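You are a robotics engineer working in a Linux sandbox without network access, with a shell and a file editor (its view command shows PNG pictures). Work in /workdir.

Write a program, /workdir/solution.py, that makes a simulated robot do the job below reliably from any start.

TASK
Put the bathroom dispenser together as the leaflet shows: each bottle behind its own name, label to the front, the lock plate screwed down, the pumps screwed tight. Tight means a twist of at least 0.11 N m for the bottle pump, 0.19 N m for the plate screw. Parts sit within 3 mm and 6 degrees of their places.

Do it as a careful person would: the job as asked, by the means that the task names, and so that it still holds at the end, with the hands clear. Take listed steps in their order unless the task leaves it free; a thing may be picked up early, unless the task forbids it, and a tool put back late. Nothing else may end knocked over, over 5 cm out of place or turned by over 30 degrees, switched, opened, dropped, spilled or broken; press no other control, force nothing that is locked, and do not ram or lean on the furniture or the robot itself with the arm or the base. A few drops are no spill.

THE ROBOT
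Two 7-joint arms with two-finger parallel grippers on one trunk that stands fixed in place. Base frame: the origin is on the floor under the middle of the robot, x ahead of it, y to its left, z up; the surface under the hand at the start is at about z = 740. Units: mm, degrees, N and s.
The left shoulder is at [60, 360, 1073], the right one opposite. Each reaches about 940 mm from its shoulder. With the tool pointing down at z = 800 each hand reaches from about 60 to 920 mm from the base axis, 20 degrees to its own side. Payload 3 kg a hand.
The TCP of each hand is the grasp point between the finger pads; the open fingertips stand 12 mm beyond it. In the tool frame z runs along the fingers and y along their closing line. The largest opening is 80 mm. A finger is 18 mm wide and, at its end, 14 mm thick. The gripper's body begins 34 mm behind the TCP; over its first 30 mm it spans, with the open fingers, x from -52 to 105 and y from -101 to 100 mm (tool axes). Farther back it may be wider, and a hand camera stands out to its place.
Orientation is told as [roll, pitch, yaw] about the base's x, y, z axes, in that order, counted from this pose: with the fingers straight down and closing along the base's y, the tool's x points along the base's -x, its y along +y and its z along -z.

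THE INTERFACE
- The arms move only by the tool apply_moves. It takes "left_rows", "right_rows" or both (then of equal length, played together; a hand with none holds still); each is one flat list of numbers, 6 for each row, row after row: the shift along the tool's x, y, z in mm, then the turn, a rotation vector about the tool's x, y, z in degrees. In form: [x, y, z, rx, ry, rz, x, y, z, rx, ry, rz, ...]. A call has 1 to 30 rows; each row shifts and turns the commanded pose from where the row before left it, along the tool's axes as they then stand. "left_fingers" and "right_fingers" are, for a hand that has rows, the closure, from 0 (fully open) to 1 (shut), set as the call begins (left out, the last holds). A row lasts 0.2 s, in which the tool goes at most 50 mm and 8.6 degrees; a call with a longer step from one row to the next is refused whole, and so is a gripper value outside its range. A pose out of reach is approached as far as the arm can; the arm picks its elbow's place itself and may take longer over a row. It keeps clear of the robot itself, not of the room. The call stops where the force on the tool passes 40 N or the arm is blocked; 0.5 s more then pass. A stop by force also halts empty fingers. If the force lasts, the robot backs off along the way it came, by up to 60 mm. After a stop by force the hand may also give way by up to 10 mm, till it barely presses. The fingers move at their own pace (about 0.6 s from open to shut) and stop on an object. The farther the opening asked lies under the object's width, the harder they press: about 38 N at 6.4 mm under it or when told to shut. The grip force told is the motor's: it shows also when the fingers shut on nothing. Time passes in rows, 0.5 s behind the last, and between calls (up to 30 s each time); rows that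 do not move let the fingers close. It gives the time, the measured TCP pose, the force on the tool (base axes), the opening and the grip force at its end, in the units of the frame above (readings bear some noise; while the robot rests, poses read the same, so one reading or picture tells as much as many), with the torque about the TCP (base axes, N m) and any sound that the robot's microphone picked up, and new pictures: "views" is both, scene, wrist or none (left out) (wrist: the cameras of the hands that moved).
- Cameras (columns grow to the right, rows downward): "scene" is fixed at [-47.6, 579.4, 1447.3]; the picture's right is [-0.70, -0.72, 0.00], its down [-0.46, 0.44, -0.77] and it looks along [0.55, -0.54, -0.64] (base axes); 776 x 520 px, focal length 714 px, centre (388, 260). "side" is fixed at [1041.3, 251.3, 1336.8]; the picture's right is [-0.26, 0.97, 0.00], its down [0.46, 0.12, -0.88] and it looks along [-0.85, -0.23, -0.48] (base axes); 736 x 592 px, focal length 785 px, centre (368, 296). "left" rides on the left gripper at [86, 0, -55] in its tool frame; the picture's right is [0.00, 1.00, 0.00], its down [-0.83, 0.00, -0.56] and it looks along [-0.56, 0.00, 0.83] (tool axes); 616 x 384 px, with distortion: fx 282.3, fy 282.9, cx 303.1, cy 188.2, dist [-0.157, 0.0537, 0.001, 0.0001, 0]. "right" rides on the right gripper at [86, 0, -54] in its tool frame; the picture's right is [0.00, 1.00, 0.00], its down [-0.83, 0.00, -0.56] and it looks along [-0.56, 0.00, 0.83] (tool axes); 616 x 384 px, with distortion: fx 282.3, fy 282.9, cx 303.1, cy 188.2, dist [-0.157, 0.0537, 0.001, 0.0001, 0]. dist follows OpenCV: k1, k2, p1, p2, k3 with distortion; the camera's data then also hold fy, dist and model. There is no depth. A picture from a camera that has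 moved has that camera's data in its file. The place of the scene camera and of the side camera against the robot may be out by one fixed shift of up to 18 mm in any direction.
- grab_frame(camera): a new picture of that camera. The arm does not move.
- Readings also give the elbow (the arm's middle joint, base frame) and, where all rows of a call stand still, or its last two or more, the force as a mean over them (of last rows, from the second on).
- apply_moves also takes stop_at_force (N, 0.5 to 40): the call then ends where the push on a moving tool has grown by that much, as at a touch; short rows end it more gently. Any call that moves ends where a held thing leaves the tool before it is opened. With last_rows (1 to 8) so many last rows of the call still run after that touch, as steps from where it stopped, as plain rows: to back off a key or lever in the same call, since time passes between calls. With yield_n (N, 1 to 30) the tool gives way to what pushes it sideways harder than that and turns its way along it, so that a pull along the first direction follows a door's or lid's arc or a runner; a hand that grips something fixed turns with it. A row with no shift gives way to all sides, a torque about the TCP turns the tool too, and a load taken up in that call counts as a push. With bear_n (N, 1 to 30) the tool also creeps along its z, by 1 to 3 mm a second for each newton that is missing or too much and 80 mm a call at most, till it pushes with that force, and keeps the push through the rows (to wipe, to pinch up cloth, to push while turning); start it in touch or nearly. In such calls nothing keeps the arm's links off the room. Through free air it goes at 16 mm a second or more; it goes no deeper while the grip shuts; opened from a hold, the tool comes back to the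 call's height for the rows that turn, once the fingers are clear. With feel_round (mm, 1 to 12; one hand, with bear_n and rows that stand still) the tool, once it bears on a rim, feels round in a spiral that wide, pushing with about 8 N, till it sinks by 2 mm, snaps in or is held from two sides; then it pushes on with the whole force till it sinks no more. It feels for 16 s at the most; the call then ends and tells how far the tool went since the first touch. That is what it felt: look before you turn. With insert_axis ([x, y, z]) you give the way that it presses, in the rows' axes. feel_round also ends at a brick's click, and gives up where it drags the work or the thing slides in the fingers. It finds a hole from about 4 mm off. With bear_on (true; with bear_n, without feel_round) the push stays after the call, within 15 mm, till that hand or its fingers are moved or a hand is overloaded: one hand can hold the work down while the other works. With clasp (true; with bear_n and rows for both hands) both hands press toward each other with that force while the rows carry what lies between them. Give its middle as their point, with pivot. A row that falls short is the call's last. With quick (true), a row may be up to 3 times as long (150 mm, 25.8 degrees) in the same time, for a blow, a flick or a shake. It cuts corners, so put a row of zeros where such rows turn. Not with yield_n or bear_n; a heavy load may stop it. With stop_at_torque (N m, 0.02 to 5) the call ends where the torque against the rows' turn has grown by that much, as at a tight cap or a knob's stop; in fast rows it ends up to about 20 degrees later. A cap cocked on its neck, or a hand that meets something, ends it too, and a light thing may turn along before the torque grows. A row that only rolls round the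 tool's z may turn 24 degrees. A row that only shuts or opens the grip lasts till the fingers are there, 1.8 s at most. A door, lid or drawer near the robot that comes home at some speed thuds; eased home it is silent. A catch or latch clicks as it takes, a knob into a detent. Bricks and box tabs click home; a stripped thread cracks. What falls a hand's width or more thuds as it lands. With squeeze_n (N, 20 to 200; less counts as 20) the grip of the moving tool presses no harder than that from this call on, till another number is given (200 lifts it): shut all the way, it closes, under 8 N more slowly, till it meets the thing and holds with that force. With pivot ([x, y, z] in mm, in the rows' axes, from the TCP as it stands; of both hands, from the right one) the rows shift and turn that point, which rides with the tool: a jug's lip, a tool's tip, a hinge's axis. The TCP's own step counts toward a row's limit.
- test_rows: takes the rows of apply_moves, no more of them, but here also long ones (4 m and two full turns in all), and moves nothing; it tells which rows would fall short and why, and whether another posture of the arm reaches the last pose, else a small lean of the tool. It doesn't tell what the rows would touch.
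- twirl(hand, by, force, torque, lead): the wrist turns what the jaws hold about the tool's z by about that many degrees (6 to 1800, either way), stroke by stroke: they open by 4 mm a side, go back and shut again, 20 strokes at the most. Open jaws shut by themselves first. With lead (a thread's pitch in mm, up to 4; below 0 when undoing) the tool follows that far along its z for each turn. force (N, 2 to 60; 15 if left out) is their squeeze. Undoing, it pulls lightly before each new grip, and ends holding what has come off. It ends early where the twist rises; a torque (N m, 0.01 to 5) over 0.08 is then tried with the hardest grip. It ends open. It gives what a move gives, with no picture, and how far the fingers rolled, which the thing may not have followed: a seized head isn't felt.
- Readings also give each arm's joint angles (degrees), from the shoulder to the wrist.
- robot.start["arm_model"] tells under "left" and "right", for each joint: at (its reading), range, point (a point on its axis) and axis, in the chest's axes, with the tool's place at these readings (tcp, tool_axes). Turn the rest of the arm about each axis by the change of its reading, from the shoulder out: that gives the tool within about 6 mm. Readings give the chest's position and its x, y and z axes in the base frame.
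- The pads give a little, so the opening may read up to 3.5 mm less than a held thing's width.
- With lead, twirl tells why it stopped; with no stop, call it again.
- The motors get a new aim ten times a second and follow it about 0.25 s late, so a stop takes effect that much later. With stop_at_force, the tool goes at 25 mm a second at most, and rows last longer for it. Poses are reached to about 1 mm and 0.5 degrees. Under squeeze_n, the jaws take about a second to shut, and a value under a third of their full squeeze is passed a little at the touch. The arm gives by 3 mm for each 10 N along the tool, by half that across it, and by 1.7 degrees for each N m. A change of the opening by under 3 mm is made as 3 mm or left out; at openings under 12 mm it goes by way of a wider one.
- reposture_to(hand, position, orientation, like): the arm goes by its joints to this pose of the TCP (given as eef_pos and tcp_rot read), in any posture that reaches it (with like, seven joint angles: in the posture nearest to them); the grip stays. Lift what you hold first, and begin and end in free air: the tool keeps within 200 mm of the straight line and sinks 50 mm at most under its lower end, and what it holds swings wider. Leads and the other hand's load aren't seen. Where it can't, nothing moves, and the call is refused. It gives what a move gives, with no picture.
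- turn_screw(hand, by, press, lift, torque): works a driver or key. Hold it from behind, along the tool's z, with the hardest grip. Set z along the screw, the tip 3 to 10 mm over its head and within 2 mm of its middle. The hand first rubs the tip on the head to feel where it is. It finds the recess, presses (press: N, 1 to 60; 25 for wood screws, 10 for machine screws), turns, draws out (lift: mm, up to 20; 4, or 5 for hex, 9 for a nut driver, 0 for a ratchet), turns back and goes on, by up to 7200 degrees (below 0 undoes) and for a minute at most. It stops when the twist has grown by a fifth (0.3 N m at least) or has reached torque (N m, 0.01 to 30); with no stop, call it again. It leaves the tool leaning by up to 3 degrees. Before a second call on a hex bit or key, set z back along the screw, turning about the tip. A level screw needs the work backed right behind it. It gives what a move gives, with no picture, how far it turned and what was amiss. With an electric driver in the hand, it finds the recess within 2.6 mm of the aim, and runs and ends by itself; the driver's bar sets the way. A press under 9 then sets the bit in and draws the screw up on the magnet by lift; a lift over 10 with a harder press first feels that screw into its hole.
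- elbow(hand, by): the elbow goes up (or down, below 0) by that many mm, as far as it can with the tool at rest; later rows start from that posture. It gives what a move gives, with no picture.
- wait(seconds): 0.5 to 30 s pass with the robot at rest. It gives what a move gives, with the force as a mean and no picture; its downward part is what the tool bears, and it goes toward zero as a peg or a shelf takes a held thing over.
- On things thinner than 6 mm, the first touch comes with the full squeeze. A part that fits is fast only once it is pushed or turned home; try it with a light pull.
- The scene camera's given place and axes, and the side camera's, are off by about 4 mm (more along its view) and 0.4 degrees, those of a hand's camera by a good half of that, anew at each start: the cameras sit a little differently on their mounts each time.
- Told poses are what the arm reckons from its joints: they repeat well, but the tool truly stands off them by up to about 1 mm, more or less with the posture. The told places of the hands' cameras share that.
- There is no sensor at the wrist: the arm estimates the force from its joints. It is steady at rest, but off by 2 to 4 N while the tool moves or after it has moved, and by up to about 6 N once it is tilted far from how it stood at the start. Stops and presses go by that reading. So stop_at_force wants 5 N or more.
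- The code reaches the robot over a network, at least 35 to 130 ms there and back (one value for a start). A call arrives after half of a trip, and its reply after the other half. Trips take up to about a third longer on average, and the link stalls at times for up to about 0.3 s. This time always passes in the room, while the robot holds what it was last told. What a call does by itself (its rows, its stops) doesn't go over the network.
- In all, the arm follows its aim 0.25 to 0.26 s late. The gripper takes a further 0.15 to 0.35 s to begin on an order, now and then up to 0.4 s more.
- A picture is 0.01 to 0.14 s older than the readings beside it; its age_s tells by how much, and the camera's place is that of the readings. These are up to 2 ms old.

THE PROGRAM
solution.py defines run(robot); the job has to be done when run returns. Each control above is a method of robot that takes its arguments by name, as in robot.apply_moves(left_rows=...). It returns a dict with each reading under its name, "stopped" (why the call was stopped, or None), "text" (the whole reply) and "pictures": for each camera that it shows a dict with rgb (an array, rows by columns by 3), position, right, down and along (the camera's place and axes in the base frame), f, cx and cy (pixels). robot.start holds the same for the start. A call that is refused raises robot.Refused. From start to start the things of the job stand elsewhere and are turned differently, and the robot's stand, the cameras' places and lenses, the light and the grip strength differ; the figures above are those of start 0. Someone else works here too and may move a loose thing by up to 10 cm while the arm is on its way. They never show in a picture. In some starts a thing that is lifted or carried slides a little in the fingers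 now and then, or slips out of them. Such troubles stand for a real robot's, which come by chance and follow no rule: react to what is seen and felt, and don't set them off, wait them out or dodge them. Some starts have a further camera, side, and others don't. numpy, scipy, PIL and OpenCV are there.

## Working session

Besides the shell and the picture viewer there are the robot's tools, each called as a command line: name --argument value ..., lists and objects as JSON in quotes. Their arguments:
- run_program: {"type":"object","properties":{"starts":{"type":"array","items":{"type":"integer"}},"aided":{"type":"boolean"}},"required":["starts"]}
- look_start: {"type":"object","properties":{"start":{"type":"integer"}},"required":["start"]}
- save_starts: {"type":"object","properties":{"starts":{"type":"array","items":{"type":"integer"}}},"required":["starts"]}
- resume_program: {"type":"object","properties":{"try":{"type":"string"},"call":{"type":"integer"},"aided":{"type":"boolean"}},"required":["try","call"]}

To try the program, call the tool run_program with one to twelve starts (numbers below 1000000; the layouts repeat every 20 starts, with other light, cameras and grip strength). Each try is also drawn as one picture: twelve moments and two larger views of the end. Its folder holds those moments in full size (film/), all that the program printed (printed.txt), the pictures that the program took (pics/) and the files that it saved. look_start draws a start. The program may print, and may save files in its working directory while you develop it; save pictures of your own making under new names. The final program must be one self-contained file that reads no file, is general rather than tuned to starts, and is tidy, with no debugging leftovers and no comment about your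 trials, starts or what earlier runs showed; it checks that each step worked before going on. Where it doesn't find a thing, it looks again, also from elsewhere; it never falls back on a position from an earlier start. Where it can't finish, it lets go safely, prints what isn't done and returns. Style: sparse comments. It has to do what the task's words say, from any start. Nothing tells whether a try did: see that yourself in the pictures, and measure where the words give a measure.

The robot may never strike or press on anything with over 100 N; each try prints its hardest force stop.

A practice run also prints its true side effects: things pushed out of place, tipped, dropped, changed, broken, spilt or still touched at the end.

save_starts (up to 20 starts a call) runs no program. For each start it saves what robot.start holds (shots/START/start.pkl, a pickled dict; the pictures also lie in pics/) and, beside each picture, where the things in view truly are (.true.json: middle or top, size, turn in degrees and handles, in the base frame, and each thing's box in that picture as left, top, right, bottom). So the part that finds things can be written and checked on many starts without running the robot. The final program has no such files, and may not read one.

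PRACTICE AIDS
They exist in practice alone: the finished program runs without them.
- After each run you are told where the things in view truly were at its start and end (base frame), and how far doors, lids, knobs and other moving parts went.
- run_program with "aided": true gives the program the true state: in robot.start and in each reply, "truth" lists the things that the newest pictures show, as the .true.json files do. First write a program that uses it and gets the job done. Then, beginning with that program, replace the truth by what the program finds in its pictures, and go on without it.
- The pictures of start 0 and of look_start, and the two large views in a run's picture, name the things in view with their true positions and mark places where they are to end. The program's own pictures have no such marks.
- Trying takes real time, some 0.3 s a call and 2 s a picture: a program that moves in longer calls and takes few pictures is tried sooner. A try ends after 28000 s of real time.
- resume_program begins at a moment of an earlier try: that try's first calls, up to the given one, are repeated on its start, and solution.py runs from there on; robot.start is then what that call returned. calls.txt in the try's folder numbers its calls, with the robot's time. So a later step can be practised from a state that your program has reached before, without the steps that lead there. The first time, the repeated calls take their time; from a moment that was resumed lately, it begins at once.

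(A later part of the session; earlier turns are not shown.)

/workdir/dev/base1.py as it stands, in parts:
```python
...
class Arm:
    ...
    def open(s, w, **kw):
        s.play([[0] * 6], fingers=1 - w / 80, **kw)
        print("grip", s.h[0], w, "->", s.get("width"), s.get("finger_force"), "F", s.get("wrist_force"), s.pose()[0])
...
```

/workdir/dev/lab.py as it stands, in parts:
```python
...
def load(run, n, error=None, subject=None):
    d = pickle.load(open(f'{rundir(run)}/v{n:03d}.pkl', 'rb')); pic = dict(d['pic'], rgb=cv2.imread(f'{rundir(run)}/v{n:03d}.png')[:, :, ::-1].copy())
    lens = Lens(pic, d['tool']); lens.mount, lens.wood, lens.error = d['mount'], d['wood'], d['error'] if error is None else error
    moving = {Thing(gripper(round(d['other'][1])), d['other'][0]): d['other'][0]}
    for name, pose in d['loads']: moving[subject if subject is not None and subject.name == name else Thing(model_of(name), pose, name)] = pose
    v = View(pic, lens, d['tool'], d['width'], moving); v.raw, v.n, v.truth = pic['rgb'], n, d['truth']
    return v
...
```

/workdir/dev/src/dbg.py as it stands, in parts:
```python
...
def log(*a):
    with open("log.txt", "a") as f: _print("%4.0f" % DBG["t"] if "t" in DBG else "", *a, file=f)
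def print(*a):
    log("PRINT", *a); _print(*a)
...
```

run_program --starts '[60,44,50,58]' --aided true

```text
start 60: the program ran to its end; ended at 986 s after 372 calls; force stops 0; side effects: bathset shampoo on the floor; picture: runs/043_start60/film.png
truly, at the start (base frame, mm): shampoo dispenser bottle middle [353.0, 350.0, 817.0], turned -90.0 degrees; shower gel dispenser bottle middle [498.0, 340.0, 817.0], turned -90.0 degrees; lotion dispenser bottle middle [431.0, 248.0, 817.0], turned 115.0 degrees; lock plate middle [408.0, 50.0, 764.0], turned -90.0 degrees; bottle pump middle [351.0, -155.0, 823.0], turned -90.0 degrees; bottle pump middle [391.0, -190.0, 764.0], turned 63.0 degrees; bottle pump middle [501.0, -144.0, 765.0], turned -65.0 degrees; plate screw middle [328.0, 195.0, 762.0], turned -90.0 degrees; plate screw middle [328.0, 135.0, 762.0], turned -90.0 degrees; dispenser leaflet middle [690.0, 59.0, 873.0], turned -90.0 degrees; cross screwdriver middle [328.0, -10.0, 765.0], turned -90.0 degrees; dispenser holder middle [513.0, 50.0, 811.0], turned -90.0 degrees; dispenser job board middle [428.0, 50.0, 800.0], turned -90.0 degrees
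truly, at the end (base frame, mm): shampoo dispenser bottle middle [363.0, -652.0, 25.0], turned -82.0 degrees; shower gel dispenser bottle middle [498.0, 340.0, 817.0], turned -90.0 degrees; lotion dispenser bottle middle [547.0, -49.0, 829.0], turned -81.0 degrees; lock plate middle [408.0, 50.0, 764.0], turned -90.0 degrees; bottle pump middle [351.0, -155.0, 823.0], turned -90.0 degrees; bottle pump middle [391.0, -190.0, 764.0], turned 63.0 degrees; bottle pump middle [501.0, -145.0, 765.0], turned -65.0 degrees; plate screw middle [328.0, 195.0, 762.0], turned -90.0 degrees; plate screw middle [328.0, 135.0, 762.0], turned -90.0 degrees
Could not seat the shampoo bottle: the right arm was stopped: stopped in row 1 (right hand): the held thing left the tool; the commanded pose is now the measured one.
Could not seat the shampoo bottle: the shampoo bottle was not found.
Could not seat the shampoo bottle: the shampoo bottle was not found.
Could not seat the shampoo bottle: the shampoo bottle is not where it was.
Could not seat the shampoo bottle: the shampoo bottle was not found.
Could not seat the shampoo bottle: the shampoo bottle was not found.
Could not seat the shampoo bottle: the shampoo bottle was not found.
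Could not seat the shampoo bottle: the shampoo bottle was not found.
Not done: seat the shampoo bottle 15

start 44: the program ran to its end; ended at 967 s after 469 calls; force stops 0; side effects: none; picture: runs/043_start44/film.png
truly, at the start (base frame, mm): shampoo dispenser bottle middle [303.0, 300.0, 817.0], turned -90.0 degrees; shower gel dispenser bottle middle [455.0, 308.0, 817.0], turned -112.0 degrees; lotion dispenser bottle middle [356.0, 224.0, 817.0], turned 163.0 degrees; lock plate middle [358.0, 0.0, 764.0], turned -90.0 degrees; bottle pump middle [301.0, -205.0, 823.0], turned -90.0 degrees; bottle pump middle [345.0, -266.0, 764.0], turned -79.0 degrees; bottle pump middle [431.0, -225.0, 823.0], turned -90.0 degrees; plate screw middle [263.0, 207.0, 753.0], turned 87.0 degrees; dispenser leaflet middle [640.0, -24.0, 873.0], turned -91.0 degrees; dispenser holder middle [463.0, 0.0, 811.0], turned -90.0 degrees; dispenser job board middle [378.0, 0.0, 800.0], turned -90.0 degrees
truly, at the end (base frame, mm): shampoo dispenser bottle middle [463.0, 70.0, 829.0], turned -90.0 degrees; shower gel dispenser bottle middle [550.0, 224.0, 771.0], turned 0.0 degrees; lotion dispenser bottle middle [463.0, -70.0, 829.0], turned -90.0 degrees; lock plate middle [470.0, -207.0, 760.0], turned -53.0 degrees; bottle pump middle [301.0, -205.0, 823.0], turned -90.0 degrees; bottle pump middle [345.0, -266.0, 764.0], turned -79.0 degrees; bottle pump middle [431.0, -225.0, 823.0], turned -90.0 degrees; plate screw middle [263.0, 207.0, 753.0], turned 87.0 degrees; plate screw middle [278.0, 85.0, 762.0], turned -90.0 degrees
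Could not seat the lotion bottle: the right arm was stopped: stopped in row 4 (right hand): the held thing left the tool; the commanded pose is now the measured one.
Could not seat the shampoo bottle: the right arm was stopped: stopped in row 4 (right hand): the held thing left the tool; the commanded pose is now the measured one.
Could not take the lock plate: the right arm was stopped: stopped in row 3 (right hand): the held thing left the tool; the commanded pose is now the measured one.
Could not seat the shower gel bottle: the left arm was stopped: stopped in row 3 (left hand): the held thing left the tool; the commanded pose is now the measured one.
Could not seat the shower gel bottle: the left arm was stopped: stopped in row 5 (left hand): the held thing left the tool; the commanded pose is now the measured one.
Could not seat the shower gel bottle: the left arm was stopped: stopped in row 9 (left hand): the held thing left the tool; the commanded pose is now the measured one.
Could not seat the shower gel bottle: the shower gel bottle was not found.
Could not seat the shower gel bottle: the right arm was stopped: stopped in row 10 (right hand): the held thing left the tool; the commanded pose is now the measured one.
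Could not take the lock plate: no hand can get at the lock plate.
Could not take the lock plate: no hand can get at the lock plate.
Could not take the lock plate: no hand can get at the lock plate.
Could not take the lock plate: no hand can get at the lock plate.
Could not take the lock plate: no hand can get at the lock plate.
Could not take the lock plate: no hand can get at the lock plate.
Could not take the lock plate: no hand can get at the lock plate.
Not done: take the lock plate 14

start 50: the program ran to its end; ended at 1938 s after 992 calls; force stops 0; side effects: none; picture: runs/043_start50/film.png
truly, at the start (base frame, mm): shampoo dispenser bottle middle [366.0, 266.0, 817.0], turned -163.0 degrees; shower gel dispenser bottle middle [498.0, 240.0, 817.0], turned -90.0 degrees; lotion dispenser bottle middle [400.0, 158.0, 817.0], turned -26.0 degrees; lock plate middle [408.0, -50.0, 764.0], turned -90.0 degrees; bottle pump middle [351.0, -255.0, 823.0], turned -90.0 degrees; bottle pump middle [395.0, -316.0, 764.0], turned -94.0 degrees; bottle pump middle [481.0, -275.0, 823.0], turned -90.0 degrees; plate screw middle [338.0, 137.0, 753.0], turned 128.0 degrees; plate screw middle [354.0, 50.0, 753.0], turned 142.0 degrees; dispenser leaflet middle [685.0, -50.0, 873.0], turned -90.0 degrees; dispenser holder middle [513.0, -50.0, 811.0], turned -90.0 degrees; dispenser job board middle [428.0, -50.0, 800.0], turned -90.0 degrees
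truly, at the end (base frame, mm): shampoo dispenser bottle middle [510.0, 22.0, 829.0], turned -92.0 degrees; shower gel dispenser bottle middle [509.0, -48.0, 829.0], turned -92.0 degrees; lotion dispenser bottle middle [508.0, -118.0, 829.0], turned -92.0 degrees; lock plate middle [510.0, -49.0, 875.0], turned -91.0 degrees; bottle pump middle [502.0, -48.0, 860.0], turned -91.0 degrees; bottle pump middle [504.0, 22.0, 860.0], turned -91.0 degrees; bottle pump middle [501.0, -118.0, 860.0], turned -91.0 degrees; plate screw middle [511.0, 74.0, 873.0], turned 74.0 degrees; plate screw middle [507.0, -170.0, 873.0], turned -84.0 degrees
Could not put in the right screw: the screw is not where it was.
Could not put in the left screw: the screw is not where it was.
Could not put the screwdriver back: the screwdriver does not come to rest in its place.
Could not put the screwdriver back: the left arm was stopped: stopped in row 7 (left hand): the held thing left the tool; the commanded pose is now the measured one.
Could not put a pump on the shampoo bottle: the pump is not where it was.
Could not put a pump on the shampoo bottle: the pump is not where it was.
Could not put a pump on the shampoo bottle: the pump is not where it was.
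Could not take stock: the pump does not come to rest in its place.
Could not put a pump on the shampoo bottle: the pump is not where it was.

start 58: the program ran to its end; ended at 460 s after 214 calls; force stops 0; side effects: none; picture: runs/043_start58/film.png
truly, at the start (base frame, mm): shampoo dispenser bottle middle [453.0, 150.0, 817.0], turned -90.0 degrees; shower gel dispenser bottle middle [598.0, 140.0, 817.0], turned -90.0 degrees; lotion dispenser bottle middle [518.0, 55.0, 817.0], turned -90.0 degrees; lock plate middle [508.0, -150.0, 764.0], turned -90.0 degrees; bottle pump middle [451.0, -355.0, 823.0], turned -90.0 degrees; bottle pump middle [502.0, -394.0, 764.0], turned 108.0 degrees; bottle pump middle [581.0, -375.0, 823.0], turned -90.0 degrees; plate screw middle [428.0, -5.0, 762.0], turned -90.0 degrees; plate screw middle [428.0, -65.0, 762.0], turned -90.0 degrees; cross screwdriver middle [428.0, -210.0, 765.0], turned -90.0 degrees; dispenser holder middle [613.0, -150.0, 811.0], turned -90.0 degrees; dispenser job board middle [528.0, -150.0, 800.0], turned -90.0 degrees; dispenser leaflet middle [785.0, -150.0, 873.0], turned -90.0 degrees
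truly, at the end (base frame, mm): shampoo dispenser bottle middle [453.0, 150.0, 817.0], turned -90.0 degrees; shower gel dispenser bottle middle [598.0, 140.0, 817.0], turned -90.0 degrees; lotion dispenser bottle middle [518.0, 55.0, 817.0], turned -90.0 degrees; lock plate middle [508.0, -150.0, 764.0], turned -90.0 degrees; bottle pump middle [451.0, -355.0, 823.0], turned -90.0 degrees; bottle pump middle [502.0, -394.0, 764.0], turned 108.0 degrees; bottle pump middle [581.0, -375.0, 823.0], turned -90.0 degrees; plate screw middle [428.0, -5.0, 762.0], turned -90.0 degrees; plate screw middle [428.0, -65.0, 762.0], turned -90.0 degrees
Could not find the parts: the left arm was stopped: out of reach.
Could not find the parts: the left arm was stopped: out of reach.
Could not find the parts: the left arm was stopped: out of reach.
Could not find the parts: the left arm was stopped: out of reach.
Could not find the parts: the left arm was stopped: out of reach.
Could not find the parts: the left arm was stopped: out of reach.
Could not find the parts: the left arm was stopped: out of reach.
Could not find the parts: the left arm was stopped: out of reach.
Not done: find the parts 17
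```

```bash
cd /workdir; grep -m1 -B5 -A1 "out of reach" runs/043_start58/log.txt | cut -c1-200; echo; grep -m1 -B14 -A12 "left the tool" runs/043_start60/log.txt | grep -vE "# " | cut -c1-160; echo; grep -E "plan |close_on|left the tool;|heard|# (shift|stand_up|set_down|put_aside)" runs/043_start44/log.txt | grep -v PRINT | cut -c1-130 | head -50
```

```text
  35 # spot pump    call 16
  35   fit pump       m0.10 v5,6,7 [ 501.1 -442.7  862.9] yaw 0.2 tilt 0.0 d [2.  2.3 0. ] 0.0  | err  -7.4 -48.8  59.4 tyaw -162 tilt 90
  35   fit pump       m0.72 v5,6,7 [ 541.1 -388.1  766.4] yaw 17.9 tilt 90.0 d [-2.4 -1.5  0. ] 0.1  | err   3.3 -11.9  -0.4 tyaw -162 tilt 90
  35   fit pump       m0.86 v5,6,7 [ 540.9 -388.3  766.4] yaw 17.9 tilt 90.0 d [-2.6  0.4  0. ] 0.1  | err  -0.5  -0.8  -0.4 tyaw -162 tilt 90
  35 # calibrate left call 16
  44    >> left hand out of reach, approached as far as the arm can: row 16 (row 16: the arm is stretched; short by 17.0 mm and 1.0 degrees)
  44 PRINT Could not find the parts: the left arm was stopped: out of reach.

 162  view 27 left [ 355.6  286.5 1022.4] [-0.1, -0.2, 89.9] q [-40 -66  51 161  46  78  65] elb [-101  138 1251]
 162   faces shampoo bottle yaw 0 {90: 0.02, 180: 0.02} | err   0.2  -0.1   0.3 tyaw 0 tilt 0
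 169  view 28 left [ 394.2  449.2 1007.8] [0.1, -14.0, -120.1] q [ -18  -25   -1  152   10   63 -144] elb [   5  343 1394]
 169   faces shampoo bottle yaw 0 {90: 0.02, 180: 0.02, 270: 0.02} | err   0.2  -0.1   0.3 tyaw 0 tilt 0
 169   plan shampoo bottle ('2.94', 'right', 'yaw 90') 0.4s
 184  view 29 right [353.1 350.3 929.8] [-0.1, 0.1, 90.2] q [ 59  51  14  63 -12  67 -18] elb [ 195  -96 1211]
 184   fit shampoo bo m0.87 v29 [353.2 351.  750.3] yaw 0.1 tilt 0.0 d [0.  1.1 0. ] 0.2  | err   0.2   1.0   0.3 tyaw 0 tilt 0
 185  view 30 right [353.1 350.3 907.6] [-0.1, 0.1, 90.2] q [ 59  52  14  64 -12  65 -18] elb [ 196  -93 1203]
 185   fit shampoo bo m0.82 v30 [353.2 350.7 750.3] yaw -0.0 tilt 0.0 d [-0.1 -0.3  0. ] 0.2  | err   0.2   0.7   0.3 tyaw 0 tilt 0
 186   settle -> None r [353.1 350.3 907.7] [-0.1, 0.1, 90.2] F [1.8, 0.2, 0.6] Tz 0.09 w 65.9
 189   sink -> False r [353.1 350.  854. ] [0.0, 0.0, 89.9] F [-0.5, 1.3, 2.1] Tz 0.25 w 65.9
 190   close_on -> None r [353.2 350.5 854.6] [-0.1, -0.1, 89.9] F [0.1, 0.3, 4.0] Tz 0.17 w 49.4
 193    >> stopped in row 1 (right hand): the held thing left the tool; the commanded pose is now the measured one
 193 PRINT Could not seat the shampoo bottle: the right arm was stopped: stopped in row 1 (right hand): the held thing left the tool; the commanded pose is now 
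 204  view 31 right [499.   40.1 930.2] [0.0, -0.1, 30.1] q [ 40  18   2 117  -1  45  13] elb [ 192 -245 1349]
 204   fit holder     m0.67 v31 [513.7  50.7 750.3] yaw -0.1 tilt 0.0 d [0.7 0.9 0. ] 0.0  | err   0.7   0.7   2.3 tyaw 0 tilt 0
 204 ===== seat the shampoo bottle call 99
 210    >> heard: thud, thud
 212  view 32 left [383.1 351.1 965.7] [0.0, 18.0, 0.0] q [-35 -25  37 154  15  66 -12] elb [  30  278 1388]
 218  view 33 left [434.2 351.5 951.2] [-0.1, -14.0, 180.0] q [ -11  -12   12  149    3   57 -181] elb [  77  346 1399]
 222  view 34 left [409.  448.8 990.2] [-0.3, -14.1, -119.8] q [ -25  -20    6  151   13   61 -146] elb [  34  338 1398]

 100   plan lotion bottle ('0.83', 'right', 'yaw -17') 0.4s
 117   close_on -> None r [355.7 224.7 854.1] [0.1, 0.0, -16.9] F [2.8, 1.3, -0.4] Tz 0.09 w 50.0
 122    >> heard: thud
 122    >> stopped in row 4 (right hand): the held thing left the tool; the commanded pose is now the measured one
 169   plan lotion bottle ('1.26', 'left', 'yaw 156') 0.5s
 181   close_on -> None l [440.3 206.6 854.8] [-0.2, 0.1, 156.0] F [-0.1, 0.1, 1.1] Tz -0.05 w 49.7
 209   plan shampoo bottle ('2.76', 'right', 'yaw 90') 0.3s
 227   close_on -> None r [302.6 301.1 854.2] [-0.2, 0.2, 90.0] F [-0.9, -1.0, 0.2] Tz 0.06 w 50.0
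 230    >> stopped in row 4 (right hand): the held thing left the tool; the commanded pose is now the measured one
 275   plan shampoo bottle ('2.76', 'right', 'yaw 90') 0.3s
 294   close_on -> None r [301.4 300.5 853.8] [-0.2, -0.2, 90.8] F [0.7, 2.1, 0.6] Tz 0.02 w 50.0
 334   plan lock plate ('0.00', 'right', 'yaw 90') 0.3s
 352   close_on -> None r [358.    0.2 772.6] [-0.2, 0.0, 90.0] F [1.3, 2.4, 0.2] Tz -0.01 w 43.6
 354    >> stopped in row 3 (right hand): the held thing left the tool; the commanded pose is now the measured one
 381   plan lock plate ('0.01', 'right', 'yaw 90') 0.3s
 394   close_on -> None r [357.5   0.2 772.3] [0.0, -0.2, 90.2] F [0.5, 1.4, 2.3] Tz 0.12 w 43.6
 404   plan shower gel bottle ('0.06', 'left', 'yaw -112') 0.2s
 417   close_on -> None l [455.3 307.4 854.5] [0.2, 0.0, -112.0] F [-0.5, -0.1, 1.4] Tz 0.05 w 49.7
 418    >> stopped in row 3 (left hand): the held thing left the tool; the commanded pose is now the measured one
 474    >> heard: thud
 474    >> stopped in row 5 (left hand): the held thing left the tool; the commanded pose is now the measured one
 511 # stand_up shower gel bottle  call 263
 511   plan shower gel bottle None 0.0s
 511 # shift shower gel bottle  call 263
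 555   close_on -> None l [455.1 195.6 784.3] [-2.1, 5.2, 68.2] F [-0.7, -0.8, 0.5] Tz 0.01 w 50.0
 558 # set_down left  call 273
 587   plan shower gel bottle ('0.88', 'left', 'yaw 90 z101 lean35 open66') 0.2s
 604   close_on -> None l [423.  305.3 782.7] [0.0, 34.9, 89.8] F [0.0, -2.4, -2.4] Tz 0.18 w 50.0
 606 # set_down left  call 297
 609    >> heard: thud
 609    >> stopped in row 9 (left hand): the held thing left the tool; the commanded pose is now the measured one
 809    >> heard: thud
 809    >> stopped in row 10 (right hand): the held thing left the tool; the commanded pose is now the measured one
 858   plan lock plate None 0.1s
 858 # shift lock plate  call 381
 858   plan lock plate None 0.1s
 873   plan lock plate None 0.1s
 873 # shift lock plate  call 394
 873   plan lock plate None 0.1s
 891   plan lock plate None 0.1s
 891 # shift lock plate  call 407
 891   plan lock plate None 0.1s
 908   plan lock plate None 0.1s
 908 # shift lock plate  call 420
 908   plan lock plate None 0.1s
 923   plan lock plate None 0.1s
 923 # shift lock plate  call 433
 923   plan lock plate None 0.1s
 938   plan lock plate None 0.1s
 938 # shift lock plate  call 446
```

```bash
cd /workdir; cat > dev/t31.py <<'E'
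import re,glob,sys,pickle
for f in sorted(glob.glob('/workdir/runs/*/log.txt')):
    r=f.split('/')[-2]
    if int(r[:3])<int(sys.argv[1]): continue
    out=[];kind='';t0={}
    for l in open(f):
        m=re.match(r' *(\d+) # (pick|hand_over) (\S+)',l)
        if m: kind=m[3][:4]+('H' if m[2]!='pick' else '')
        m=re.match(r' *(\d+) +close_on -> None (.)',l)
        if m: t0[m[2]]=int(m[1]),kind; out.append('.')
        m=re.match(r' *(\d+) +>> stopped in row (\d+) \((.).*held thing left',l)
        if m and m[3] in t0: out.append('[%s %ds r%s]'%(t0[m[3]][1],int(m[1])-t0[m[3]][0],m[2]))
    if len(out)>1: print(r,''.join(out))
E
python3 dev/t31.py 20; python3 -c "
import pickle
for r,n in (('043_start60',31),): print(pickle.load(open(f'/workdir/runs/{r}/v{n:03d}.pkl','rb'))['width'])"; sed -n '/^ 417 .*close_on/,/^ 474/p' runs/043_start44/log.txt | grep -vE "# " | cut -c1-165 | head -24
```

```text
020_start21 ....
020_start22 ....
020_start23 ....
021_start21 ....
021_start25 ....
021_start26 ....
021_start29 ....
023_start25 .......
023_start26 ........
025_start25 ....
025_start26 ........
026_start25 ....
026_start26 ........
028_start26 ..
029_start26 ......
030_start26 .......
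032_start26 ...
034_start41 ............
034_start42 ....[lock 62s r5]
034_start43 ............
034_start45 ..[sham 1s r3][sham 7s r4]............
034_start46 .[loti 3s r5]
034_start56 .....[scre 2s r3]...[scre 3s r5]......
035_start42 ...[scre 14s r4].......
036_start46 ......[show 2s r5]....[scre 4s r1]...
038_start47 .[loti 3s r5]....
038_start49 ......
040_start49 .[scre 3s r3].[scre 1s r3].
041_start49 .......
042_start47 ...[lock 3s r3].............
042_start48 ..............
042_start51 ..............
042_start60 ..
043_start44 .[loti 5s r4]..[sham 3s r4]..[lock 2s r3]..[show 1s r3][show 57s r5]..[show 5s r9][lock 415s r10]
043_start50 ...........[screH 62s r7]......
043_start60 ..[sham 3s r1]
22.2
 417   close_on -> None l [455.3 307.4 854.5] [0.2, 0.0, -112.0] F [-0.5, -0.1, 1.4] Tz 0.05 w 49.7
 418    >> stopped in row 3 (left hand): the held thing left the tool; the commanded pose is now the measured one
 418 PRINT Could not seat the shower gel bottle: the left arm was stopped: stopped in row 3 (left hand): the held thing left the tool; the commanded pose is now the 
 424  view 64 right [ 420.4 -248.7  960.4] [0.0, -0.2, 90.2] q [ 21 -20  -4 158  -2  42 -72] elb [  35 -376 1398]
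 424   fit lock plate m0.84 v64 [ 420.5 -248.7  950.5] yaw 0.1 tilt 0.0 d [0.1 0.3 0. ] 0.2 HELD | err   0.5   0.3   1.0 tyaw 0 tilt 0
 430  view 65 left [471.9   6.3 930.6] [0.0, -0.2, -150.0] q [   5   13   36  128  -11   42 -102] elb [ 190  300 1366]
 430   fit holder     m0.58 v65 [462.3   0.1 750.2] yaw 0.2 tilt 0.0 d [-0.6 -1.4  0. ] 0.1  | err  -0.7   0.1   2.2 tyaw 0 tilt 0
 430 ===== seat the shower gel bottle call 232
 433  view 66 left [488.4 308.5 965.6] [-0.2, 0.0, 179.9] q [ -15  -12   22  148    6   43 -178] elb [  79  333 1398]
 437  view 67 left [454.7 387.4 950.7] [0.1, -14.1, -89.9] q [ -26  -14   19  153   26   46 -118] elb [  70  335 1399]
 441  view 68 left [423.1 306.  964.7] [0.2, 0.0, 0.2] q [-35 -31  47 158  30  48 -13] elb [   3  246 1374]
 441   fit shower gel m0.09 v66,67,68 [552.3 328.1 750.2] yaw 77.9 tilt 0.0 d [0.8 0.4 0. ] 6.1  | err 175.3  22.1 -109.8 tyaw 91 tilt 49
 441   fit shower gel m0.17 v66,67,68 [552.5 272.1 775.2] yaw -167.2 tilt 90.0 d [-3.5  6.9  0. ] 6.8  | err 110.1 -48.7 -151.8 tyaw 91 tilt 49
 441   fit shower gel m0.43 v66,67,68 [551.5 301.6 969.1] yaw -101.3 tilt 172.4 d [-4.5 -2.3 -1.8] 14.5  | err 175.3   4.4 -24.3 tyaw 91 tilt 49
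 454  view 69 left [408.4 219.3 965.4] [0.1, 17.9, 0.4] q [-38 -20  57 145  23  67   2] elb [  51  265 1385]
 460  view 70 left [458.5 221.6 951.2] [-0.1, -14.1, -179.7] q [ -19   -5   37  140    8   57 -168] elb [ 112  326 1394]
 463  view 71 left [433.  318.3 989.2] [0.0, -13.7, -120.2] q [ -30  -23   31  151   27   60 -138] elb [  31  295 1392]
 463   fit shower gel m0.10 v69,70,71 [262.2 187.8 750.2] yaw 79.1 tilt 0.0 d [5.  2.9 0. ] 4.9  | err -188.8 -161.2 -123.8 tyaw -30 tilt 35
 463   fit shower gel m0.18 v69,70,71 [250.7 188.2 775.2] yaw -133.4 tilt 90.0 d [6.9 3.3 0. ] 1.4  | err -246.4 -209.5 -165.8 tyaw -30 tilt 35
 463   fit shower gel m0.24 v69,70,71 [422.5 191.5 897.4] yaw 20.5 tilt 92.2 d [0.3 4.4 2.4] 4.2  | err  34.3 -134.1 -46.2 tyaw -30 tilt 35
 463   fit shower gel m0.30 v69,70,71 [416.9 193.1 888.1] yaw 18.6 tilt 79.9 d [-1.7  6.  -2.2] 6.2  | err  28.4 -134.9 -41.2 tyaw -30 tilt 35
 463   fit shower gel m0.34 v69,70,71 [475.6 228.  968. ] yaw 160.7 tilt 159.4 d [-6.2  3.7 -2.8] 7.3  | err  48.1 -122.4 -35.7 tyaw -30 tilt 35
 463   fit shower gel m0.44 v69,70,71 [503.6 219.6 935.1] yaw -103.6 tilt 170.0 d [-0.6  2.7  6.2] 9.8  | err  52.3 -117.8 -71.9 tyaw -30 tilt 35
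 474    >> heard: thud
```

```bash
cd /workdir; ls; ls dev dev/src; wc -l dev/src/*.py; cat dev/mk.sh; cat dev/e14.py
```

```text
__pycache__
dev
pics
runs
shots
solution.py
start0
viz
dev:
base0.py
base1.py
e1.py
e10.py
e11.py
e12.py
e13.py
e14.py
e15.py
e16.py
e17.py
e18.py
e19.py
e2.py
e20.py
e3.py
e4.py
e5.py
e6.py
e7.py
e8.py
e9.py
ed.py
k1.py
kin.py
lab.py
mk.sh
mock.py
mont.py
pumps.pkl
res.sh
show.py
src
src_old
src_v2
src_v3
src_v4
src_v5
src_v6
sum.sh
t1.py
t10.py
t11.py
t12.py
t13.py
t14.py
t15.py
t16.py
t17.py
t18.py
t19.py
t2.py
t20.py
t21.py
t22.py
t23.py
t24.py
t25.py
t26.py
t27.py
t28.py
t29.py
t3.py
t30.py
t31.py
t4.py
t5.py
t6.py
t7.py
t8.py
t9.py
tune.py
vt.py

dev/src:
a_head.py
b_arm.py
c_shapes.py
d_vision.py
dbg.py
e_hands.py
f_finder.py
g_job.py
   108 dev/src/a_head.py
   195 dev/src/b_arm.py
   351 dev/src/c_shapes.py
   336 dev/src/d_vision.py
   138 dev/src/dbg.py
   403 dev/src/e_hands.py
   227 dev/src/f_finder.py
   659 dev/src/g_job.py
  2417 total
#!/bin/bash
# builds solution.py: sources, then the given extra files
cd /workdir; cat dev/src/[a-z]_*.py "$@" > solution.py; python3 -m py_compile solution.py && wc -l solution.py
def run(robot):
    job = make_job(robot)
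    try:
        job.assemble()
    except Exception:
        log(traceback.format_exc()); _print(traceback.format_exc()[-200:])
    left = [name for name, _ in job.pending()]
    if left: print("Not done:", left[0], len(left)); job.give_up()
```

```bash
cd /workdir; cat dev/src/a_head.py dev/src/b_arm.py
```

```text
"""Assembles the bathroom dispenser with two arms, guided by the hand cameras.

Lengths are in mm, angles in degrees. A pose is a pair (position, rotation matrix).
"""
import itertools
from collections import Counter, namedtuple
from contextlib import suppress
from functools import cached_property, lru_cache, partial

import cv2
import numpy as np
from scipy.spatial import ConvexHull
from scipy.spatial.transform import Rotation

X, Y, Z = np.eye(3)
DOWN = np.diag([-1.0, 1.0, -1.0])
STILL = [0.0] * 6


class Trouble(Exception):
    """A step did not go as planned."""


def vec(*values):
    return np.array(values, float)


def norm(v):
    return float(np.linalg.norm(v))


def unit(v):
    return v / np.linalg.norm(v, axis=-1, keepdims=True)


def wrap(angle, period=360.0):
    return (angle + period / 2) % period - period / 2


def spin(rotvec):
    return Rotation.from_rotvec(rotvec, degrees=True).as_matrix()


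def rotvec_of(R):
    return Rotation.from_matrix(R).as_rotvec(degrees=True)


def heading(v):
    return float(np.degrees(np.arctan2(v[1], v[0])))


def at_height(p, z):
    return vec(p[0], p[1], z)


def swing_between(a, b):
    """Rotation vector of the least turn that takes direction a to b."""
    axis = np.cross(a, b)
    return axis / max(norm(axis), 1e-9) * np.degrees(np.arctan2(norm(axis), a @ b))


def pointing(yaw, pitch=0.0):
    """Tool pointing down at this yaw, then tipped about its own closing line."""
    return spin(Z * yaw) @ spin(Y * pitch) @ DOWN


def swing_twist(R):
    swing = swing_between(-Z, R[:, 2])
    return swing, heading((spin(-swing) @ R @ DOWN)[:, 0])


def upright(p, yaw=0.0):
    return vec(*p), spin(Z * yaw)


def compose(a, b):
    return a[0] + a[1] @ b[0], a[1] @ b[1]


def inverse(a):
    return -a[1].T @ a[0], a[1].T


def carry(pose, points):
    return pose[0] + np.asarray(points) @ pose[1].T


def raised(pose, height):
    return pose[0] + Z * height, pose[1]


def drawn(tool, distance):
    """A tool's pose, moved up as steeply as it can without moving along its closing line."""
    p, R = tool
    return p + unit(Z - R[2, 1] * R[:, 1]) * distance, R


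def backed(pose, distance):
    return pose[0] - pose[1][:, 2] * distance, pose[1]


def lattice(xs, ys, zs):
    return np.array(list(itertools.product(*map(np.atleast_1d, (xs, ys, zs)))), float)


def ring(centre, radius, n=24):
    angle = np.arange(n) * 2 * np.pi / n
    return vec(*centre) + radius * np.column_stack([np.cos(angle), np.sin(angle), np.zeros(n)])


# ---------------------------------------------------------------- motion

WRIST_BACK = 207.0


class Chain:
    """Kinematics of one arm, for many poses at once."""
    STRETCHED = 30.0

    def __init__(self, model, chest):
        self.at = np.radians(model["at"])
        self.low, self.high = np.radians(model["range"]).T
        self.point = np.array(model["point"]) + chest
        self.axis = unit(np.array(model["axis"]))
        self.tcp = np.array(model["tcp"]) + chest
        self.tool = Rotation.from_matrix(np.array(model["tool_axes"]).T).as_matrix()

    def forward(self, q):
        R, t = np.tile(np.eye(3), (len(q), 1, 1)), np.zeros((len(q), 3))
        points, axes = [], []
        for j in range(7):
            points.append(R @ self.point[j] + t)
            axes.append(R @ self.axis[j])
            R = R @ Rotation.from_rotvec((q[:, j] - self.at[j])[:, None] * self.axis[j]).as_matrix()
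            t = points[-1] - R @ self.point[j]
        return R @ self.tcp + t, R @ self.tool, np.stack(points, 1), np.stack(axes, 1)

    def solve(self, p, R, seed, steps=30):
        """Joint angles near the seed, their least distance from a limit (-1 if none), the elbows."""
        q = np.radians(seed)
        for _ in range(steps):
            tip, tool, points, axes = self.forward(q)
            error = np.hstack([(p - tip) / 300, Rotation.from_matrix(R @ tool.transpose(0, 2, 1)).as_rotvec()])
            J = np.concatenate([np.cross(axes, tip[:, None] - points) / 300, axes], 2)
            step = (J @ np.linalg.solve(J.transpose(0, 2, 1) @ J + 1e-3 * np.eye(6), error[..., None]))[..., 0]
            step *= np.minimum(1, 0.5 / (np.abs(step).max(1, keepdims=True) + 1e-9))
            q = np.clip(q + step, self.low, self.high)
        room = np.degrees(np.minimum(q - self.low, self.high - q).min(1))
        room = np.minimum(room, np.degrees(q[:, 3]) - self.STRETCHED)
        return np.degrees(q), np.where(np.linalg.norm(error, axis=1) < 0.004, room, -1), points[:, 3]


class Arm:
    WRIST_MID = -45.0

    def __init__(self, link, name):
        self.link, self.name = link, name
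        self.side = 1 if name == "left" else -1
        self.chain = Chain(link.now["arm_model"][name], vec(*link.now["chest position"]))
        self.shoulder = self.chain.point[0]
        self.aim = self.pose
        self.aim_known = True

    def read(self, key):
        return self.link.now[f"{self.name}_{key}"]

    @property
    def pose(self):
        R = Rotation.from_euler("xyz", self.read("tcp_rot"), degrees=True).as_matrix() @ DOWN
        return vec(*self.read("eef_pos")), R

    @property
    def width(self):
        return self.read("width")

    def bearing(self, p, R):
        return heading(p - WRIST_BACK * R[:, 2] - self.shoulder)

    def wrist_angle(self, p, R, near=WRIST_MID):
        """Rough angle of the last joint at this pose, with the elbow up."""
        return near + wrap(self.side * (swing_twist(R)[1] - self.bearing(p, R)) - near)

    def yaw_for(self, p, wrist):
        return heading(p - self.shoulder) + self.side * wrist

    def seed(self, p, R):
        return [-self.side * self.bearing(p, R), 5, 0, 115, 0, 60, self.wrist_angle(p, R)]

    def room(self, poses):
        """How far the joints stay from their limits at each pose; -1 if out of reach."""
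        p, R = (np.array(v) for v in zip(*poses))
        return self.chain.solve(p, R, np.array([self.seed(*pose) for pose in poses]))[1]

    def path(self, start, goal, wrist, step, turn):
        """Poses along a straight line, turning the way that the wrist has room for."""
        (p0, R0), (p1, R1) = start, goal
        (s0, t0), (s1, t1) = swing_twist(R0), swing_twist(R1)
        twist = wrap(t1 - t0)
        if abs(twist) > 25:
            change = self.wrist_angle(p1, R1) - self.wrist_angle(p0, R0, wrist)
            change = self.side * change + wrap(self.bearing(p1, R1) - self.bearing(p0, R0))
            twist = change + wrap(twist - change)
        n = max(1, int(np.ceil(max(norm(p1 - p0) / step, norm([twist, *(s1 - s0)]) / turn))))
        while True:
            poses = [(p0 + f * (p1 - p0), spin(s0 + f * (s1 - s0)) @ pointing(t0 + f * twist)) for f in np.arange(n + 1) / n]
            if max(norm(rotvec_of(a[1].T @ b[1])) for a, b in zip(poses, poses[1:])) <= turn + 0.01:
                return poses, wrist + self.side * twist
            n += 1

    def rows(self, goals, step=45.0, turn=8.4):
        rows, pose, wrist = [], self.aim, self.read("joint angles")[6]
        for goal in goals:
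            poses, wrist = self.path(pose, goal, wrist, step, turn)
            if rows:
                rows.append(STILL)
            rows += [[*(a[1].T @ (b[0] - a[0])), *rotvec_of(a[1].T @ b[1])] for a, b in zip(poses, poses[1:])]
            pose = goal
        return rows

    def play(self, rows, opening=None, **options):
        """Runs rows and keeps track of the commanded pose. Returns why they were stopped, or None."""
        if opening is not None:
            options[f"{self.name}_fingers"] = float(np.clip(1 - opening / 80, 0, 1))
        pivot = vec(*options.get("pivot", (0, 0, 0)))
        if "pivot" in options:
            options["pivot"] = pivot.tolist()
        for i in range(0, len(rows), 30):
            batch = rows[i:i + 30]
            reply = self.link.call("apply_moves", **{f"{self.name}_rows": [float(v) for r in batch for v in r]}, **options)
            p, R = self.aim
            for row in batch:
                turned = R @ spin(row[3:])
                p, R = p + R @ (vec(*row[:3]) + pivot) - turned @ pivot, turned
            self.aim = p, R
            short = "out of reach" in reply["text"]
            if reply["stopped"] or short or "bear_n" in options:
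                self.aim, self.aim_known = self.pose, False
            if reply["stopped"] or short:
                return reply["stopped"] or "out of reach"
        return None

    def go(self, *goals, step=45.0, turn=8.4, rest=0, **options):
        """Moves through free air."""
        why = self.play(self.rows(goals, step, turn) + [STILL] * rest, **options)
        if why:
            raise Trouble(f"the {self.name} arm was stopped: {why}")
        (p, R), (true_p, true_R) = self.aim, self.pose
        share = 0.3 if self.aim_known else 1.0
        self.aim = p + share * (true_p - p), R @ spin(share * rotvec_of(R.T @ true_R))
        self.aim_known = True

    def shift(self, by, **options):
        self.go((self.aim[0] + by, self.aim[1]), **options)

    def settle(self, pose, local=(0, 0, 0), tolerance=0.45):
        """Repeats the move to a pose till this point of the tool is where it should be."""
        for _ in range(4):
            self.go(pose, step=10.0)
            error = carry(pose, local) - carry(self.pose, local)
            if norm(error[:2]) < tolerance and abs(error[2]) < 2 * tolerance:
                break

    def sink(self, pose, force=10.0, step=5.0):
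        """Moves gently to a pose. Returns whether it touched something on the way."""
        return bool(self.play(self.rows([pose], step, 2.0), stop_at_force=force))

    def grip(self, opening, squeeze=None):
        self.play([STILL], opening, **({"squeeze_n": squeeze} if squeeze else {}))
        return self.width

    def roll(self, angle, step=23.0, **options):
        n = int(np.ceil(abs(angle) / step))
        return self.play([[0, 0, 0, 0, 0, angle / n]] * n, **options)

    def press(self, force, rows=3):
        """Bears on what is under the tool. Returns the height at which it rests."""
        self.play([STILL] * rows, bear_n=force)
        return self.pose[0][2]

    def twirl(self, angle, pitch):
        self.link.call("twirl", hand=self.name, by=angle, force=20, lead=pitch)
        self.aim, self.aim_known = self.pose, False

    def unwind(self, p, R):
        """Goes to a pose in free air with the elbow up."""
        q, room, _ = self.chain.solve(p[None], R[None], np.array([self.seed(p, R)]))
        angles = Rotation.from_matrix(R @ DOWN).as_euler("xyz", degrees=True)
        self.link.call("reposture_to", hand=self.name, position=p.tolist(), orientation=angles.tolist(), like=q[0].tolist())
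        self.aim, self.aim_known = self.pose, False


class Link:
    """The robot's controls, and the latest readings."""

    def __init__(self, robot):
        self.robot, self.now = robot, robot.start

    def call(self, control, **arguments):
        try:
            self.now = getattr(self.robot, control)(**arguments)
        except self.robot.Refused as refusal:
            raise Trouble(f"{control} was refused: {refusal}")
        return self.now
```

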